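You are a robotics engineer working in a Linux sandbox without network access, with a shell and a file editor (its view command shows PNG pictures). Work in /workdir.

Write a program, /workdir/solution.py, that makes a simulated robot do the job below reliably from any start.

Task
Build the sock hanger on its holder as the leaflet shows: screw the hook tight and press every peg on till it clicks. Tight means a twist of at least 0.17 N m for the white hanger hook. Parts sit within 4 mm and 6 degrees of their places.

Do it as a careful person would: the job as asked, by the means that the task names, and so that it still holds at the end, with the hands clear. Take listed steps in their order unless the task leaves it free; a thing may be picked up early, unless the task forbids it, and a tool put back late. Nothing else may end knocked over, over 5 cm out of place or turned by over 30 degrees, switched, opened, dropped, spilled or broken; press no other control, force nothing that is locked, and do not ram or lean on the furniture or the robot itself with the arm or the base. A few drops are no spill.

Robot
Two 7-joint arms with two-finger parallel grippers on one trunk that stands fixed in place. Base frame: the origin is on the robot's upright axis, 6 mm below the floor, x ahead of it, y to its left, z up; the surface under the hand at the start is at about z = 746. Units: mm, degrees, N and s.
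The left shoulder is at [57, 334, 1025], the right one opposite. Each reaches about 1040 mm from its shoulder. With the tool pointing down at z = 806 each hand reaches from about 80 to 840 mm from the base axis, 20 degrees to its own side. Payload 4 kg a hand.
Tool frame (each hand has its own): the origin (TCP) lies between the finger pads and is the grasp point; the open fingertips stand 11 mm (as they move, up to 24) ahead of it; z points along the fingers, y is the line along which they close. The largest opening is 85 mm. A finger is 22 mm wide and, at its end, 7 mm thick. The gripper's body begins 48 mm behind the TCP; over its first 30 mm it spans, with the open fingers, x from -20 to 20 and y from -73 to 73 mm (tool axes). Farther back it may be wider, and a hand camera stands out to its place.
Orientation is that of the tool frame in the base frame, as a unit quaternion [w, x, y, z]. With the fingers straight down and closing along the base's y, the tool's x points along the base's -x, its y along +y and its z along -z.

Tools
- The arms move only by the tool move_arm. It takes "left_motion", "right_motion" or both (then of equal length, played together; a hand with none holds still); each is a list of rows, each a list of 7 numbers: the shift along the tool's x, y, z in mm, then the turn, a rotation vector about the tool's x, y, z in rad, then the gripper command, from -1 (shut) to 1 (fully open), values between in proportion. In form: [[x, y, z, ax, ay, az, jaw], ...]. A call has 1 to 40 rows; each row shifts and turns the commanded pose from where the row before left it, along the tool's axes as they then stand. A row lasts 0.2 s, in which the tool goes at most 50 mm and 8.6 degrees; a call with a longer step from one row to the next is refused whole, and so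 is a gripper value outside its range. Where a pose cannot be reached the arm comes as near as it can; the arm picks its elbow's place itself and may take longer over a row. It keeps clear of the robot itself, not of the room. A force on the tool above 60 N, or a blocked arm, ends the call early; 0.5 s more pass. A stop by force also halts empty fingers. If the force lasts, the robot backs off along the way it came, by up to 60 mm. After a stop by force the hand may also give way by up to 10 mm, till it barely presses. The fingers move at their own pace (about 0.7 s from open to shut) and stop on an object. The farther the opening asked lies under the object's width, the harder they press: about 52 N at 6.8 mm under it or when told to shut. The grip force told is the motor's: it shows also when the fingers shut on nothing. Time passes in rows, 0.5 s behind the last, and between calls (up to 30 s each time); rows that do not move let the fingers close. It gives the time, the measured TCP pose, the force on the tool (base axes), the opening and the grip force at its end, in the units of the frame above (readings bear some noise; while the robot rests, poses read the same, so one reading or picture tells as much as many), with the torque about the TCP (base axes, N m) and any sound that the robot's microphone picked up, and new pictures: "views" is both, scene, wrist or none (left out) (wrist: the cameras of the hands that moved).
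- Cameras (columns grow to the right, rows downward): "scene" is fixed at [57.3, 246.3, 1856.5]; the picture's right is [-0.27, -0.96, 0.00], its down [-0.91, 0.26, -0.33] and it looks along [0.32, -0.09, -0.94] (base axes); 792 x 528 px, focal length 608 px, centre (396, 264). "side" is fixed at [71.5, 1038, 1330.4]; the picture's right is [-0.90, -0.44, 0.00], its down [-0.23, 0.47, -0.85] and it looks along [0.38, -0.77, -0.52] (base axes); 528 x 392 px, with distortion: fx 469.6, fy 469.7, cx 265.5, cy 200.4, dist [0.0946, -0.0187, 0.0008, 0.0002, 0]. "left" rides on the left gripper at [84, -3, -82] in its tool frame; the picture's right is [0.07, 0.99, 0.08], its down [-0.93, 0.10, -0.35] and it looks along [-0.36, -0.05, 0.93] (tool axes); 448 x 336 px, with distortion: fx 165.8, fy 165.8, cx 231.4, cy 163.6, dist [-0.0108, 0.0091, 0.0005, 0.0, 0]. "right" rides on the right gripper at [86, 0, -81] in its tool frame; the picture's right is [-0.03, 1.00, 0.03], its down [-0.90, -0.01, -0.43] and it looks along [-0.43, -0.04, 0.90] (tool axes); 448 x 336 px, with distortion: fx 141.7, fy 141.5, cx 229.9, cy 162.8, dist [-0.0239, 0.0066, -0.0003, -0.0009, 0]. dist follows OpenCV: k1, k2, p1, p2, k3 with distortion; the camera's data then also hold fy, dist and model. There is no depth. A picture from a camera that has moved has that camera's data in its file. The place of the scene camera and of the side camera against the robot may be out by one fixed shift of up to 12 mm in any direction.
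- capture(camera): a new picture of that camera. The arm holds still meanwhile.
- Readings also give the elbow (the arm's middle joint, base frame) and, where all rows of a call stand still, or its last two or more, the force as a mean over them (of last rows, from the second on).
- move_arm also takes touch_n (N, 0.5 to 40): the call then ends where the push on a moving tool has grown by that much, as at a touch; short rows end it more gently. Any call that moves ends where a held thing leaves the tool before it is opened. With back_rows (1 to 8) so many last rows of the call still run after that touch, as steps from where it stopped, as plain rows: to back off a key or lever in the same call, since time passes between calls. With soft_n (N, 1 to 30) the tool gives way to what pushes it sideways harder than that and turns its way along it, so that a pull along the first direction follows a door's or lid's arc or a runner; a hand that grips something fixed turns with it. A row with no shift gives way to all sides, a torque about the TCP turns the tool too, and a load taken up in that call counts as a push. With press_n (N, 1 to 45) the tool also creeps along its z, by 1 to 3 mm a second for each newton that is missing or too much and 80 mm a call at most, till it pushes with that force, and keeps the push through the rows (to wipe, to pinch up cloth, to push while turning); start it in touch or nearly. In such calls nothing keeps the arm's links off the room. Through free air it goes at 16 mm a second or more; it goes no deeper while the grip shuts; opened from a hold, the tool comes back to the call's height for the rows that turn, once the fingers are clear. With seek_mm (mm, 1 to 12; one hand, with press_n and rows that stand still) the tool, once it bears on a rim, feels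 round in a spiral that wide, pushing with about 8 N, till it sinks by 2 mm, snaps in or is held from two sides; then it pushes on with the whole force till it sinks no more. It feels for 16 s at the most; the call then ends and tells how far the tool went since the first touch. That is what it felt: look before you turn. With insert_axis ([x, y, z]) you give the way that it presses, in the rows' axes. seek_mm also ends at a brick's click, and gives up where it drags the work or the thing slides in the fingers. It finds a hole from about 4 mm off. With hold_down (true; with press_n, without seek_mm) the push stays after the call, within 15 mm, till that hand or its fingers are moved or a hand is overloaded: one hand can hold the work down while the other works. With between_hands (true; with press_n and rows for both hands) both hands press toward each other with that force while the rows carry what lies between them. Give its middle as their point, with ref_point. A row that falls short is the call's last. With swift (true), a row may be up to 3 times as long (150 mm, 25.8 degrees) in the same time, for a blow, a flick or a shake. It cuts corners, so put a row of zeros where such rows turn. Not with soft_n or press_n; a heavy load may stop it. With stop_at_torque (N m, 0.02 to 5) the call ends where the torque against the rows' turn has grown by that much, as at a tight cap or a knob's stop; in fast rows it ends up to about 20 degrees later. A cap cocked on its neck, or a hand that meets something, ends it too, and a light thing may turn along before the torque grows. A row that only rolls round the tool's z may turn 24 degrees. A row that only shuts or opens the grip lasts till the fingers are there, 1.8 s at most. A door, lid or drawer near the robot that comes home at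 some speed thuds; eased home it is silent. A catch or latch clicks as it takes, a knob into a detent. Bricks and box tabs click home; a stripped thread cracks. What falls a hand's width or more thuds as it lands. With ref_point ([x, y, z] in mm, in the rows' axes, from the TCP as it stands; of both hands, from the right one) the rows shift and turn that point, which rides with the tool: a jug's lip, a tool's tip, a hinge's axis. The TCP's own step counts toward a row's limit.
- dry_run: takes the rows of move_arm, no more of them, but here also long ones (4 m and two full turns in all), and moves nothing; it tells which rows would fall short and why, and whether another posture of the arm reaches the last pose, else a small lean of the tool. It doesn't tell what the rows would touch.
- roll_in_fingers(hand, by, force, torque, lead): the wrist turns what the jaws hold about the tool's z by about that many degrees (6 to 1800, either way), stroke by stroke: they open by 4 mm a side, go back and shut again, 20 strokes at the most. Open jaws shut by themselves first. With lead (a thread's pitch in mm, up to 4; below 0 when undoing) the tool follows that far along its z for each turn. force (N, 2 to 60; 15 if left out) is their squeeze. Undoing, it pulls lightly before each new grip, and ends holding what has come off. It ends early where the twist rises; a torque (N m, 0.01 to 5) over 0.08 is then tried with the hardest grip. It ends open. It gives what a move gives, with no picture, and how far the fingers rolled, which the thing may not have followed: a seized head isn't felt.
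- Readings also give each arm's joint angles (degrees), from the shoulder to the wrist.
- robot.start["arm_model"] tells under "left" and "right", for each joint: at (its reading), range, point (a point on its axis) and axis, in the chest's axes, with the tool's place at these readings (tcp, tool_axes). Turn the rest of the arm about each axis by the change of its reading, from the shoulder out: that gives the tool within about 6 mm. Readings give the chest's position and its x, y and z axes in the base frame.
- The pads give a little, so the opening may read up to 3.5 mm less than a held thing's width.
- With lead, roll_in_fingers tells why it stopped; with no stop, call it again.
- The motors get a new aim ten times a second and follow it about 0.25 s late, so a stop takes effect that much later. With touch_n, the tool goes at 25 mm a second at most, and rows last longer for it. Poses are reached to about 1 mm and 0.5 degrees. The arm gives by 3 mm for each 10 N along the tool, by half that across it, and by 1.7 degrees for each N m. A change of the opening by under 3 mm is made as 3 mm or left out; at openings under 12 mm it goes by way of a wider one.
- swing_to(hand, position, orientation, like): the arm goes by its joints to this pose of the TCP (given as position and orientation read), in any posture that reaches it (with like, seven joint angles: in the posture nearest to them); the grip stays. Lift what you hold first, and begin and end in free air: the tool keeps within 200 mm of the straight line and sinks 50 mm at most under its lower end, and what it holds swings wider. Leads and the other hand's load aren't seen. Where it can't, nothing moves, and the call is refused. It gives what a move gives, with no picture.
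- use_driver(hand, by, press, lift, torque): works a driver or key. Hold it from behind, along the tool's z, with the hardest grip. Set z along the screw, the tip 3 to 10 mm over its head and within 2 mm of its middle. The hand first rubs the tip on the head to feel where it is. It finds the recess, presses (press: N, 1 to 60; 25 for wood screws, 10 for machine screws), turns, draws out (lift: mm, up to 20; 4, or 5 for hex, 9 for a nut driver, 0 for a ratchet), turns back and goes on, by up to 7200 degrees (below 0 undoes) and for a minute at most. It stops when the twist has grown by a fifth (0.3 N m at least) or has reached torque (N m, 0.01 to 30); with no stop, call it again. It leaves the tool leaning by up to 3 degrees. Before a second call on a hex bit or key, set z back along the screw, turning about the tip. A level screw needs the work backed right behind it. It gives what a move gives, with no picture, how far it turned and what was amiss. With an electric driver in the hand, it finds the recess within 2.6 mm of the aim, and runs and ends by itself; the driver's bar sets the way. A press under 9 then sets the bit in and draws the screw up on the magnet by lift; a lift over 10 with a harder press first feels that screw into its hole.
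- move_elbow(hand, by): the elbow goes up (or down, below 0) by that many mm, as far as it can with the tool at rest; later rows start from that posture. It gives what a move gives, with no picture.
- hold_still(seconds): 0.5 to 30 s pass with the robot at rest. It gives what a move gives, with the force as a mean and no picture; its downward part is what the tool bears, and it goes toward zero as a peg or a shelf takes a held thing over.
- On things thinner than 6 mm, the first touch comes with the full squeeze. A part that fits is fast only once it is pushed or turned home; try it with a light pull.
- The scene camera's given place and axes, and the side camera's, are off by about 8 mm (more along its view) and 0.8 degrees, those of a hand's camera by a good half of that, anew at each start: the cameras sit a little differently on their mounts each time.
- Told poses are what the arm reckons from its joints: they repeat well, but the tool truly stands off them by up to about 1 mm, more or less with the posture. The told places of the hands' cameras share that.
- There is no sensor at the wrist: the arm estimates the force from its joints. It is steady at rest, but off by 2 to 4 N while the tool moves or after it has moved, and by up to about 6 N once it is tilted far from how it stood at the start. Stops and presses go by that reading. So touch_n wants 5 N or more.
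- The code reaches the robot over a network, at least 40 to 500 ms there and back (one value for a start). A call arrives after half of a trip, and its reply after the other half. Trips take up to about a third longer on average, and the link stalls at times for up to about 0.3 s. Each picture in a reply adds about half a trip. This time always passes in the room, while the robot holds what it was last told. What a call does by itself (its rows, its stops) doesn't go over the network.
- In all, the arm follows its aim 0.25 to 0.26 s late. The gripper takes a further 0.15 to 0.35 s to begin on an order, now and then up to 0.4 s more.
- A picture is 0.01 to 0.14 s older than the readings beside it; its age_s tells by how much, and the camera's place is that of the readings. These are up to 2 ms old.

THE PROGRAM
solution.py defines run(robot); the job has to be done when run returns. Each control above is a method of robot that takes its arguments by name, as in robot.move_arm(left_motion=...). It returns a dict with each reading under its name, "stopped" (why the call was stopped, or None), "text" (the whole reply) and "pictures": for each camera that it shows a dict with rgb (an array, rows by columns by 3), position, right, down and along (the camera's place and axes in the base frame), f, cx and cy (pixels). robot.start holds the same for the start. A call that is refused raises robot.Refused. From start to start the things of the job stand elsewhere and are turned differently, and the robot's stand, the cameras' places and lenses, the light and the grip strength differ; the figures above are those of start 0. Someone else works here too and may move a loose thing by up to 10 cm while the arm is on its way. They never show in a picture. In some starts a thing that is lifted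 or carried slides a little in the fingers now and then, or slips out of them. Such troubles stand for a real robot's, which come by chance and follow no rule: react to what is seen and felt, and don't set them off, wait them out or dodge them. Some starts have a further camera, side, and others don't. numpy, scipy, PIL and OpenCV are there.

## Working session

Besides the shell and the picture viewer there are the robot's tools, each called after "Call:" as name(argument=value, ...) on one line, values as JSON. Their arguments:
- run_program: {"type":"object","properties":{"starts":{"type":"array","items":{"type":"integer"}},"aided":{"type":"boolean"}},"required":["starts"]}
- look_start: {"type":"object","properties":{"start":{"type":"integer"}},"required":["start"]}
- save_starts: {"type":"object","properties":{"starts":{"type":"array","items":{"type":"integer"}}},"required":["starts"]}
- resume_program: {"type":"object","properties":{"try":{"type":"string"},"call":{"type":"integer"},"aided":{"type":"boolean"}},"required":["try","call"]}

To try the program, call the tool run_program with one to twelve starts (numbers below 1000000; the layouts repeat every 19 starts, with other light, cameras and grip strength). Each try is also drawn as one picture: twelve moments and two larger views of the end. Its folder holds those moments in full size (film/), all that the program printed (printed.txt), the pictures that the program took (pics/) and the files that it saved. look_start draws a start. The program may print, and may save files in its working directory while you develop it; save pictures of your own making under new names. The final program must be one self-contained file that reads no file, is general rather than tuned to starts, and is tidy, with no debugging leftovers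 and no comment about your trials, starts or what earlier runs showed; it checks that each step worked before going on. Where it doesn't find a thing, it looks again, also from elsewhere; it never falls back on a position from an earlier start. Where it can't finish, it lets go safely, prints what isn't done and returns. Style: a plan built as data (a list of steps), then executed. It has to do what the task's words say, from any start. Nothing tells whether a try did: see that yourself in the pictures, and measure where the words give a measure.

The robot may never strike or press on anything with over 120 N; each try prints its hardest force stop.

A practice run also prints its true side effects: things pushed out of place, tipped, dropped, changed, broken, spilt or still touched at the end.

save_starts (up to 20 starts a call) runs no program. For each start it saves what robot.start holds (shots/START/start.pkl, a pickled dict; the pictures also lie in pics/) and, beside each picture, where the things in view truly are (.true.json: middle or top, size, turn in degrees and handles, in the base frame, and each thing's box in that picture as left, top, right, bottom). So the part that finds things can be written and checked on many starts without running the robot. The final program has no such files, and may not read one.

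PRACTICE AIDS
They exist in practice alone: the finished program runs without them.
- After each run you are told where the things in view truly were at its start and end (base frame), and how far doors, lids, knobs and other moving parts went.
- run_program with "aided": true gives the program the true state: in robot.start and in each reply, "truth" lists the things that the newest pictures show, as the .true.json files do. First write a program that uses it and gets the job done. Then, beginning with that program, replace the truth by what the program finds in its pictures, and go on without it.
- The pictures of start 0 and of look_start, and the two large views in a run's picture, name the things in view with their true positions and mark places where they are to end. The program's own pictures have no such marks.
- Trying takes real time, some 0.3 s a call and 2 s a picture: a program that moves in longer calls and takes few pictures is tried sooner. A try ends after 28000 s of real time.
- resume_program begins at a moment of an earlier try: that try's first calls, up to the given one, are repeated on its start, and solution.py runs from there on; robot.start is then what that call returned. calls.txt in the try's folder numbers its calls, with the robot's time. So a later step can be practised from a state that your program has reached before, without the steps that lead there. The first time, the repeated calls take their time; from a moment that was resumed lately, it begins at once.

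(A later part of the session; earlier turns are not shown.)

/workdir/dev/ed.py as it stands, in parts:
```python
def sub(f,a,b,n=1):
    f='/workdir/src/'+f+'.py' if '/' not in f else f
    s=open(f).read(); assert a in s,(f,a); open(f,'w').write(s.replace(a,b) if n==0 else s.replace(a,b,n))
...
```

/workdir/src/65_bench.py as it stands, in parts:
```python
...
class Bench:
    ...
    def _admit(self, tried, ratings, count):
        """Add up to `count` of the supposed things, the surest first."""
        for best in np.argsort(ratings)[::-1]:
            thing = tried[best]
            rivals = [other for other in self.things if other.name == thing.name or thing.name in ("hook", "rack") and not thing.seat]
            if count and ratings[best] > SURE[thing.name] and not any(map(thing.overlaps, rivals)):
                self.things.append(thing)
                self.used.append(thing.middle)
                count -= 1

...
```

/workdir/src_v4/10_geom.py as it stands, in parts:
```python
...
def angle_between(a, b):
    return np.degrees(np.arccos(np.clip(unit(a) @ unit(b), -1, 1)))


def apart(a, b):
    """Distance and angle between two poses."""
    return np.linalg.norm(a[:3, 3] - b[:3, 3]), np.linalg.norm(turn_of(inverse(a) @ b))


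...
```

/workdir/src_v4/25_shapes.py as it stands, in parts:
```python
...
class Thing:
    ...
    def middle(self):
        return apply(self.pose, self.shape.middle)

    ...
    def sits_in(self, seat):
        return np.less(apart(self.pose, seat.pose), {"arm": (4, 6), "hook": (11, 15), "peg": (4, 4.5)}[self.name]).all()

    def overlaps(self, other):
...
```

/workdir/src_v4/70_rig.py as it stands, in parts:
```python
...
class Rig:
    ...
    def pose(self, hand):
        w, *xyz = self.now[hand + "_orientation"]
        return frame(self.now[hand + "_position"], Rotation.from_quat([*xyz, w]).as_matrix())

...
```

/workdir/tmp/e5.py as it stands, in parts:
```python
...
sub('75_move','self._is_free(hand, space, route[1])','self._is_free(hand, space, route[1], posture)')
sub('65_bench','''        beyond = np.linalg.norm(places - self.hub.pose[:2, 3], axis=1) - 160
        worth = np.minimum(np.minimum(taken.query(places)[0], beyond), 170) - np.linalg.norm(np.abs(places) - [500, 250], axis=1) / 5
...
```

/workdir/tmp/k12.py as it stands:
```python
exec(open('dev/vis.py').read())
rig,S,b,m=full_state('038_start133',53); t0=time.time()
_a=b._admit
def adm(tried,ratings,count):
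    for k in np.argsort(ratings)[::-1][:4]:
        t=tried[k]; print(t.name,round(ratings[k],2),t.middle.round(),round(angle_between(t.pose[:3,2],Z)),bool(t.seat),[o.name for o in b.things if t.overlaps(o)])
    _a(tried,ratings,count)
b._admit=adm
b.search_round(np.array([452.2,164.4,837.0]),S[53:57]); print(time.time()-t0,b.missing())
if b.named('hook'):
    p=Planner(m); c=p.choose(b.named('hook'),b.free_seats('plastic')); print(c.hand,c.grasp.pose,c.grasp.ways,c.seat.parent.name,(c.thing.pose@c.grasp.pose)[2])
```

```bash
cd /workdir && cat > tmp/e1.py <<'E'
import sys; sys.path.insert(0,'dev')
from ed import *
sub('65_bench','''            rivals = [other for other in self.things if other.name == thing.name or thing.name in ("hook", "rack") and not thing.seat]
''','''            stands_apart = thing.name in ("hook", "rack") and thing.middle[2] < self.hub.pose[2, 3] + 35
            rivals = [other for other in self.things if other.name == thing.name or stands_apart]
''')
sub('25_shapes','''        return np.less(apart(self.pose, seat.pose), {"arm": (4, 6), "hook": (11, 15), "peg": (4, 4.5)}[self.name]).all()
''','''        is_near = np.less(apart(self.pose, seat.pose), {"arm": (4, 6), "hook": (11, 15), "peg": (4, 4.5)}[self.name]).all()
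        return is_near and angle_between(self.pose[:3, 2], seat.pose[:3, 2]) < 7
''')
E
python tmp/e1.py; OMP_NUM_THREADS=1 python tmp/k12.py; cat tmp/x5.py; cat src/75_move.py
```

```text
hook 0.94 [432. 159. 927.] 18 False ['hub']
hook 0.94 [432. 159. 927.] 18 False ['hub']
hook 0.9 [432. 159. 927.] 18 False ['hub']
hook 0.9 [432. 159. 927.] 18 False ['hub']
15.049391746520996 []
left [[ -1.     0.     0.     0.  ]
 [  0.     1.     0.     0.  ]
 [  0.     0.    -1.   116.89]
 [  0.     0.     0.     1.  ]] None hub [ -0.28  -0.14  -0.95 985.15]
import os
SN=int(os.getcwd().split('start')[-1]); RNG=np.random.default_rng(SN); _place=Fitter.place
def place_(self,c):
    if JOB.attempt or RNG.uniform()>{'arm':.17,'hook':.5,'peg':.2}[c.thing.name]: return _place(self,c)
    rig,h=self.rig,c.hand; goal=strokes(c.thing.name,self.tool_for(h,c.seat.pose))[0]
    for _ in range(19):
        u=RNG.uniform(0,1.2); p=between(rig.aim[h],goal,min(u,1)); p[2,3]=goal[2,3]
        if self.mover.space(c.thing).room(c.thing.shape,p@self.mover.loads[h][1])>10 and self.mover.best(h,[p])[1]<3: break
    self.mover.approach(h,p); rig.grip(h,45); rig.stay(h,6); rig.grip(h,SHUT); rig.capture(h)
    raise Trouble('FORCED')
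Fitter.place=place_
def run(robot):
    try: _run(robot)
    except Exception: print('CRASH',traceback.format_exc()[-900:].replace('\n',' | '))
    _out.write(open('out.txt').read().split('\n')[-2][:60]+'\n')
# ---------------------------------------------------------------- moving clear of everything

AMPLE = 25.0


class Space:
    """What a hand has to keep clear of: clouds of points, the table, and the table's two ends."""

    def __init__(self, clouds, table, ends):
        self.clouds, self.table, self.ends = clouds, table, ends
        self.lows, self.highs = (np.array([pick(cloud, 0) for cloud in clouds]) for pick in (np.min, np.max))

    def room(self, shape, pose, above=1.0):
        """The gap round a shape at a pose, up to AMPLE; it has to stay `above` the table."""
        corners = apply(pose, shape.corners)
        low, high = corners.min(0), corners.max(0)
        if low[2] < self.table + above or low[1] < self.ends[0] or high[1] > self.ends[1]:
            return -AMPLE
        near = np.flatnonzero(((self.highs > low - AMPLE) & (self.lows < high + AMPLE)).all(1))
        points = apply(inverse(pose), np.vstack([self.clouds[i] for i in near] + [np.empty((0, 3))]))
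        points = points[((points > shape.corners.min(0) - AMPLE) & (points < shape.corners.max(0) + AMPLE)).all(1)]
        return min(shape.distance(points).min(), AMPLE) if len(points) else AMPLE

    def floor(self, place):
        """The level of whatever lies under a place."""
        points = np.vstack(self.clouds)
        return points[(np.linalg.norm((points - place)[:, :2], axis=1) < 6) & (points[:, 2] < place[2] + 3), 2].max(initial=self.table)

    def room_for(self, riders, pose):
        """The gap round shapes that ride on a tool, each with its offset."""
        return min(self.room(shape, pose @ offset, -5) for shape, offset in riders)

    def leeway(self, riders, pose, way, most):
        """How far a tool and its riders can go one way."""
        return next((by - 8 for by in range(0, most + 1, 8) if self.room_for(riders, shift(*by * way) @ pose) < 2), most)

    def escape(self, pose, riders):
        """Poses by which a tool and its riders get back and up into the open; empty if no way is found."""
        def room(at):
            return self.room_for(riders, shift(*at) @ pose)

        steps = [step for step in itertools.product((-8, 0, 8), (-8, 0, 8), (0, 8)) if any(step)]
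        queue, known, away = [(0.0, [(0, 0, 0)], room((0, 0, 0)))], {(0, 0, 0)}, Z - pose[:3, 2]
        while queue and len(known) < 500:
            _, path, before = heapq.heappop(queue)
            if all(room(path[-1] + rise * Z) > 12 for rise in range(0, 200, 20)):
                return [shift(*at) @ pose for at in path + [path[-1] + 30 * Z]]
            for at in {tuple(np.add(path[-1], step)) for step in steps} - known:
                known.add(at)
                if (gap := room(at)) >= min(before, 3):
                    heapq.heappush(queue, (np.hypot(*at[:2]) / 4 - away @ at - 2 * min(gap, 12), path + [at], gap))
        return []


class Mover:
    """Takes the hands from place to place.

    `loads` holds, for each hand, a thing and its pose in the tool. While one hand works the other is parked, unless it
    has a load or is `leaning` on something.
    """

    def __init__(self, rig, bench):
        self.rig, self.bench = rig, bench
        self.loads, self.parked, self.leaning, self.trails = {}, set(), set(), {hand: [] for hand in HANDS}
        middle = bench.hub.pose[1, 3]
        self.ends = min(-490, middle - 600), max(490, middle + 750)
        rig.arms["right"].rightmost = self.ends[0] + 55
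        self.parking = {}
        for hand, side in SIDE.items():
            pose = shift(400, side * max(400, side * middle + 460), bench.table + 400) @ FINGERS_DOWN
            self.parking[hand] = pose, rig.arms[hand].best([pose])[0]

    def is_busy(self, hand):
        return hand in self.loads or hand in self.leaning

    def best(self, hand, poses, alone=False):
        """The best posture for the poses beside the other arm, and its cost."""
        other = OTHER[hand]
        posture = self.rig.joints(other) if self.is_busy(other) and not alone else self.parking[other][1]
        return self.rig.arms[hand].best(poses, self.rig.arms[other].links(tuple(posture)))

    def space(self, *without, hands=()):
        clouds = [apply(thing.pose, thing.shape.skin) for thing in self.bench.things if thing not in without]
        clouds += [apply(self.rig.pose(hand), gripper(round(self.rig.gap(hand))).skin) for hand in hands]
        return Space(clouds, self.bench.table, self.ends)

    def _is_free(self, hand, space, postures, last):
        """Whether the hand, its load and its arm stay clear while the joints go from posture to posture, on the way to the last."""
        rig, arm, other = self.rig, self.rig.arms[hand], OTHER[hand]
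        path = np.vstack([np.linspace(a, b, int(np.abs((b - a) * [3, 3, 3, 3, 2, 2, 1]).max() / 8) + 2)
                          for a, b in zip(postures, postures[1:])])
        poses, joints, _ = arm.forward(path)
        own, beside = links(poses, joints), rig.arms[other].links(tuple(rig.joints(other)))
        at_ends = spacing(np.array([arm.links(tuple(end)) for end in (rig.joints(hand), last)]), beside)
        if spacing(own, beside).min() < min(ARM_ROOM, *at_ends) - 3 or spacing(own[:, 4:], arm.pillars).min() < PILLAR_ROOM - 20:
            return False
        if joints[1:, 3:, 1].min() < min(space.ends[0] + 45, joints[0, 3:, 1].min()):
            return False
        shapes = [(gripper(round(rig.gap(hand))), np.eye(4))]
        if hand in self.loads:
            shapes.append((self.loads[hand][0].shape, self.loads[hand][1]))
        for shape, offset in shapes:
            least = min(AMPLE, *(space.room(shape, pose @ offset) for pose in poses[[0, -1]])) - 3
            if any(space.room(shape, pose @ offset, 12) < least for pose in poses[1:-1]):
                return False
        return True

    def _routes(self, hand, goal, posture):
        """Ways to the goal, the lowest first: a pose to rise to, and the postures to swing through from there."""
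        arm, here, joints = self.rig.arms[hand], self.rig.aim[hand], self.rig.joints(hand)

        def lifted(pose, like):
            rises = [shift(z=rise) @ pose for rise in np.arange(35, self.bench.table + 470 - pose[2, 3], 35)]
            return [(pose, like)] + [(up, q) for up in rises if (q := arm.nearest(up, like)) is not None]

        pairs = sorted(itertools.product(lifted(here, joints), lifted(goal, posture)),
                       key=lambda pair: sum(pose[2, 3] ** 2 for pose, _ in pair))
        for (up, first), (_, last) in pairs:
            yield up, [first, last]
        for (up, first), (_, last) in pairs:
            yield up, [first, np.r_[self.parking[hand][1][:6], (first[6] + last[6]) / 2], last]

    def _legs(self, hand, first, last):
        """Postures that split a swing into legs that are nearly straight."""
        places = self.rig.arms[hand].forward(np.linspace(first, last, 13))[0][:, :3, 3]
        bulge = np.linalg.norm(places - np.linspace(places[0], places[-1], 13), axis=1).max()
        if bulge < 140 and places[:, 2].min() > places[[0, -1], 2].min() - 30:
            return [last]
        return self._legs(hand, first, (first + last) / 2) + self._legs(hand, (first + last) / 2, last)

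    def _free_route(self, hand, goal, posture):
        space = self.space(*self.loads.get(hand, ())[:1], hands=[OTHER[hand]])
        return next((route for route in self._routes(hand, goal, posture) if self._is_free(hand, space, route[1], posture)), None)

    def travel(self, hand, goal, posture):
        """Take the hand to the goal; tells whether it got there."""
        rig, arm, route = self.rig, self.rig.arms[hand], self._free_route(hand, goal, posture)
        if route is None:
            return False
        self.parked.discard(hand)
        up, postures = route
        stopped = apart(up, rig.aim[hand])[0] > 1 and rig.move(hand, [up], rest=1)
        if not stopped and apart(up, rig.pose(hand))[0] < 6:
            self.trails[hand].append((rig.pose(hand), rig.joints(hand)))
            with suppress(rig.robot.Refused):
                for leg in [leg for pair in zip(postures, postures[1:]) for leg in self._legs(hand, *pair)]:
                    stopped = stopped or rig.swing(hand, goal if leg is posture else arm.forward(leg[None])[0][0], leg)
                    self.trails[hand].append((rig.pose(hand), rig.joints(hand)))
                stopped = stopped or max(apart(rig.aim[hand], goal)) > 2 and rig.move(hand, [goal], rest=1)
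        if stopped:
            raise Trouble(f"the {hand} hand was stopped: {stopped}")
        return max(apart(rig.pose(hand), goal)) < 6

    def go(self, hand, goal, posture):
        """Travel to a goal; if there is no way from where the hand has been looking round, it first goes back as it came."""
        trail = self.trails[hand]
        if not self.travel(hand, goal, posture):
            while trail:
                if stopped := self.rig.swing(hand, *trail.pop()):
                    raise Trouble(f"the {hand} hand was stopped: {stopped}")
            if not self.travel(hand, goal, posture):
                raise Trouble(f"no free way for the {hand} hand")
        trail.clear()

    def approach(self, hand, *poses):
        """Go to the first pose, in a posture that suits the others too."""
        self.make_way(hand)
        posture, cost = self.best(hand, poses)
        if not np.isfinite(cost):
            raise Trouble(f"the place is out of the {hand} hand's reach")
        self.go(hand, poses[0], posture)

    def line(self, hand, *poses, **options):
        for path in (poses, poses[-1:], poses[-1:]):
            if stopped := self.rig.move(hand, list(path), **options):
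                raise Trouble(f"the {hand} hand was stopped: {stopped}")
            if max(apart(self.rig.pose(hand), poses[-1])) < 1.8:
                return
            if np.linalg.norm(self.rig.force(hand)) > 14:
                raise Trouble(f"the {hand} hand meets something")
        if max(apart(self.rig.pose(hand), poses[-1])) > 6:
            raise Trouble(f"the {hand} hand fell short of its aim")

    def park(self, hand):
        if hand not in self.parked and not self.is_busy(hand):
            self.go(hand, *self.parking[hand])
            self.parked.add(hand)

    def make_way(self, hand):
        """Park the other hand; if this one stands in its way, this one steps aside first."""
        other = OTHER[hand]
        if not self.parked and not self.is_busy(other) and self._free_route(other, *self.parking[other]) is None:
            self.go(hand, *self.parking[hand])
        self.park(other)

    def look(self, hand, target, distance, roll=0.0, lean=(0, 0, 0)):
        """A list of one picture of a place, the camera being rolled and leant about as asked; empty if out of reach."""
        eye = self.rig.mount(hand)[:3, 3]
        self.make_way(hand)
        outward, space = unit((target - self.rig.arms[hand].shoulder) * [1, 1, 0]), self.space(hands=[OTHER[hand]])
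        for farther, extra in itertools.product((0, 50, 100), (0, 12, -12, 24, -24, 36, 48)):
            pose = turn(np.cross(Z, lean - extra * outward)) @ turn((heading(outward) + roll) * Z) @ FINGERS_DOWN
            pose[:3, 3] = target - apply(pose, eye + (distance + farther) * turn(-14 * Y)[:3, 2])
            posture, cost = self.best(hand, [pose])
            if cost < 2 and space.room(gripper(round(self.rig.gap(hand))), pose, AMPLE) >= AMPLE and self.travel(hand, pose, posture):
                return [self.rig.capture(hand)]
        return []
```

```bash
cd /workdir && cat src/*.py > solution.py && python - <<'E'
import ast,re,collections
s=open('solution.py').read(); t=ast.parse(s)
names=collections.Counter(re.findall(r'[A-Za-z_]\w*',s))
defs=[n.name for n in ast.walk(t) if isinstance(n,(ast.FunctionDef,ast.ClassDef))]+[n.id for n in ast.walk(t) if isinstance(n,ast.Name) and isinstance(n.ctx,ast.Store)]+[n.attr for n in ast.walk(t) if isinstance(n,ast.Attribute) and isinstance(n.ctx,ast.Store)]
print([d for d in set(defs) if names[d]<2], max(map(len,s.split('\n'))), re.findall(r'open\(|pickle|truth',s))
E
cp solution.py final_039.py
```

```text
['run'] 138 []
```

Call:
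run_program(starts=[144,145,146,147,148,149,150,151,152,153,154,155])

```text
start 144: the simulator could not run this start; take another

start 145: the simulator could not run this start; take another

start 146: the simulator could not run this start; take another

start 147: the simulator could not run this start; take another

start 148: the simulator could not run this start; take another

start 149: the simulator could not run this start; take another

start 150: the simulator could not run this start; take another

start 151: the simulator could not run this start; take another

start 152: the simulator could not run this start; take another

start 153: the simulator could not run this start; take another

start 154: the simulator could not run this start; take another

start 155: the simulator could not run this start; take another
```

```bash
cd /workdir && ls runs | tail -15; ls -la runs/039* 2>/dev/null | head -30; df -h /workdir /tmp | cat; du -sh runs; free -m
```

```text
038_start141
038_start142
038_start143
039_start144
039_start145
039_start146
039_start147
039_start148
039_start149
039_start150
039_start151
039_start152
039_start153
039_start154
039_start155
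runs/039_start144:
total 148
drwxr-xr-x   4 agent agent   4096 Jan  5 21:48 .
drwxr-xr-x 154 agent agent   4096 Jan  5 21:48 ..
drwxr-xr-x   2 agent agent  12288 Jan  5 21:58 .link
drwxr-xr-x   2 agent agent   4096 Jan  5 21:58 pics
-rw-r--r--   1 agent agent      0 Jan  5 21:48 printed.txt
-rw-r--r--   1 agent agent 123296 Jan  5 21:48 solution.py

runs/039_start145:
total 148
drwxr-xr-x   4 agent agent   4096 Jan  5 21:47 .
drwxr-xr-x 154 agent agent   4096 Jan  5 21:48 ..
drwxr-xr-x   2 agent agent  12288 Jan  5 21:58 .link
drwxr-xr-x   2 agent agent   4096 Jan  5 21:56 pics
-rw-r--r--   1 agent agent      0 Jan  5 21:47 printed.txt
-rw-r--r--   1 agent agent 123296 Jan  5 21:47 solution.py

runs/039_start146:
total 152
drwxr-xr-x   4 agent agent   4096 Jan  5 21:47 .
drwxr-xr-x 154 agent agent   4096 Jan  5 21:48 ..
drwxr-xr-x   2 agent agent  12288 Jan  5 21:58 .link
drwxr-xr-x   2 agent agent   4096 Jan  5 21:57 pics
-rw-r--r--   1 agent agent     77 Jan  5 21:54 printed.txt
-rw-r--r--   1 agent agent 123296 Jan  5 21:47 solution.py

runs/039_start147:
total 148
drwxr-xr-x   4 agent agent   4096 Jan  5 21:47 .
Filesystem      Size  Used Avail Use% Mounted on
/dev/vda        252G   12G   70G  14% /
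/dev/vda        252G   12G   70G  14% /
9.6G	runs
               total        used        free      shared  buff/cache   available
Mem:            3983         355        3449          13         428        3628
Swap:              0           0           0
```

```bash
cd /workdir && for d in runs/039*; do echo "$d pics=$(ls $d/pics | wc -l) last=$(ls -t --time-style=+%T -l $d/pics | sed -n 2p | awk '{print $6,$7}') :: $(head -c 300 $d/printed.txt)"; done; ps aux --sort=-rss | head -8 | cut -c1-160; (dmesg 2>/dev/null | tail -8); uptime
```

```text
runs/039_start144 pics=94 last=00:00:00 000_left.json :: 
runs/039_start145 pics=90 last=00:00:00 000_left.json :: 
runs/039_start146 pics=100 last=00:00:00 000_left.json :: Could not fit arm 3 yet: the arm or a thing near it is not where it was seen
runs/039_start147 pics=98 last=00:00:00 000_left.json :: 
runs/039_start148 pics=90 last=00:00:00 000_left.json :: 
runs/039_start149 pics=90 last=00:00:00 000_left.json :: 
runs/039_start150 pics=94 last=00:00:00 000_left.json :: 
runs/039_start151 pics=100 last=00:00:00 000_left.json :: Could not fit arm 5 yet: the arm or a thing near it is not where it was seen
runs/039_start152 pics=106 last=00:00:00 000_left.json :: 
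runs/039_start153 pics=100 last=00:00:00 000_left.json :: Could not fit arm 5 yet: the arm or a thing near it is not where it was seen
runs/039_start154 pics=90 last=00:00:00 000_left.json :: 
runs/039_start155 pics=94 last=00:00:00 000_left.json :: 
USER       PID %CPU %MEM    VSZ   RSS TTY      STAT START   TIME COMMAND
root         1  0.3  0.3  68232 15556 ?        S<Ll Jan04   5:41 /process_api --firecracker-init --addr 0.0.0.0:2024 --max-ws-buffer-size 32768 --block-local-co
agent    14887  0.0  0.1   7112  4236 ?        R    21:58   0:00 ps aux --sort=-rss
agent      455  0.0  0.0   6128  3716 ?        Ss   Jan04   0:01 bash /dev/fd/3
agent    14889  0.0  0.0   7696  3380 ?        S    21:58   0:00 cut -c1-160
agent    14788  0.0  0.0   6128  3356 ?        S    21:58   0:00 bash /dev/fd/3
agent    14888  0.0  0.0   7696  3224 ?        S    21:58   0:00 head -8
 21:58:22 up 1 day,  1:22,  0 users,  load average: 0.94, 5.26, 4.19
```

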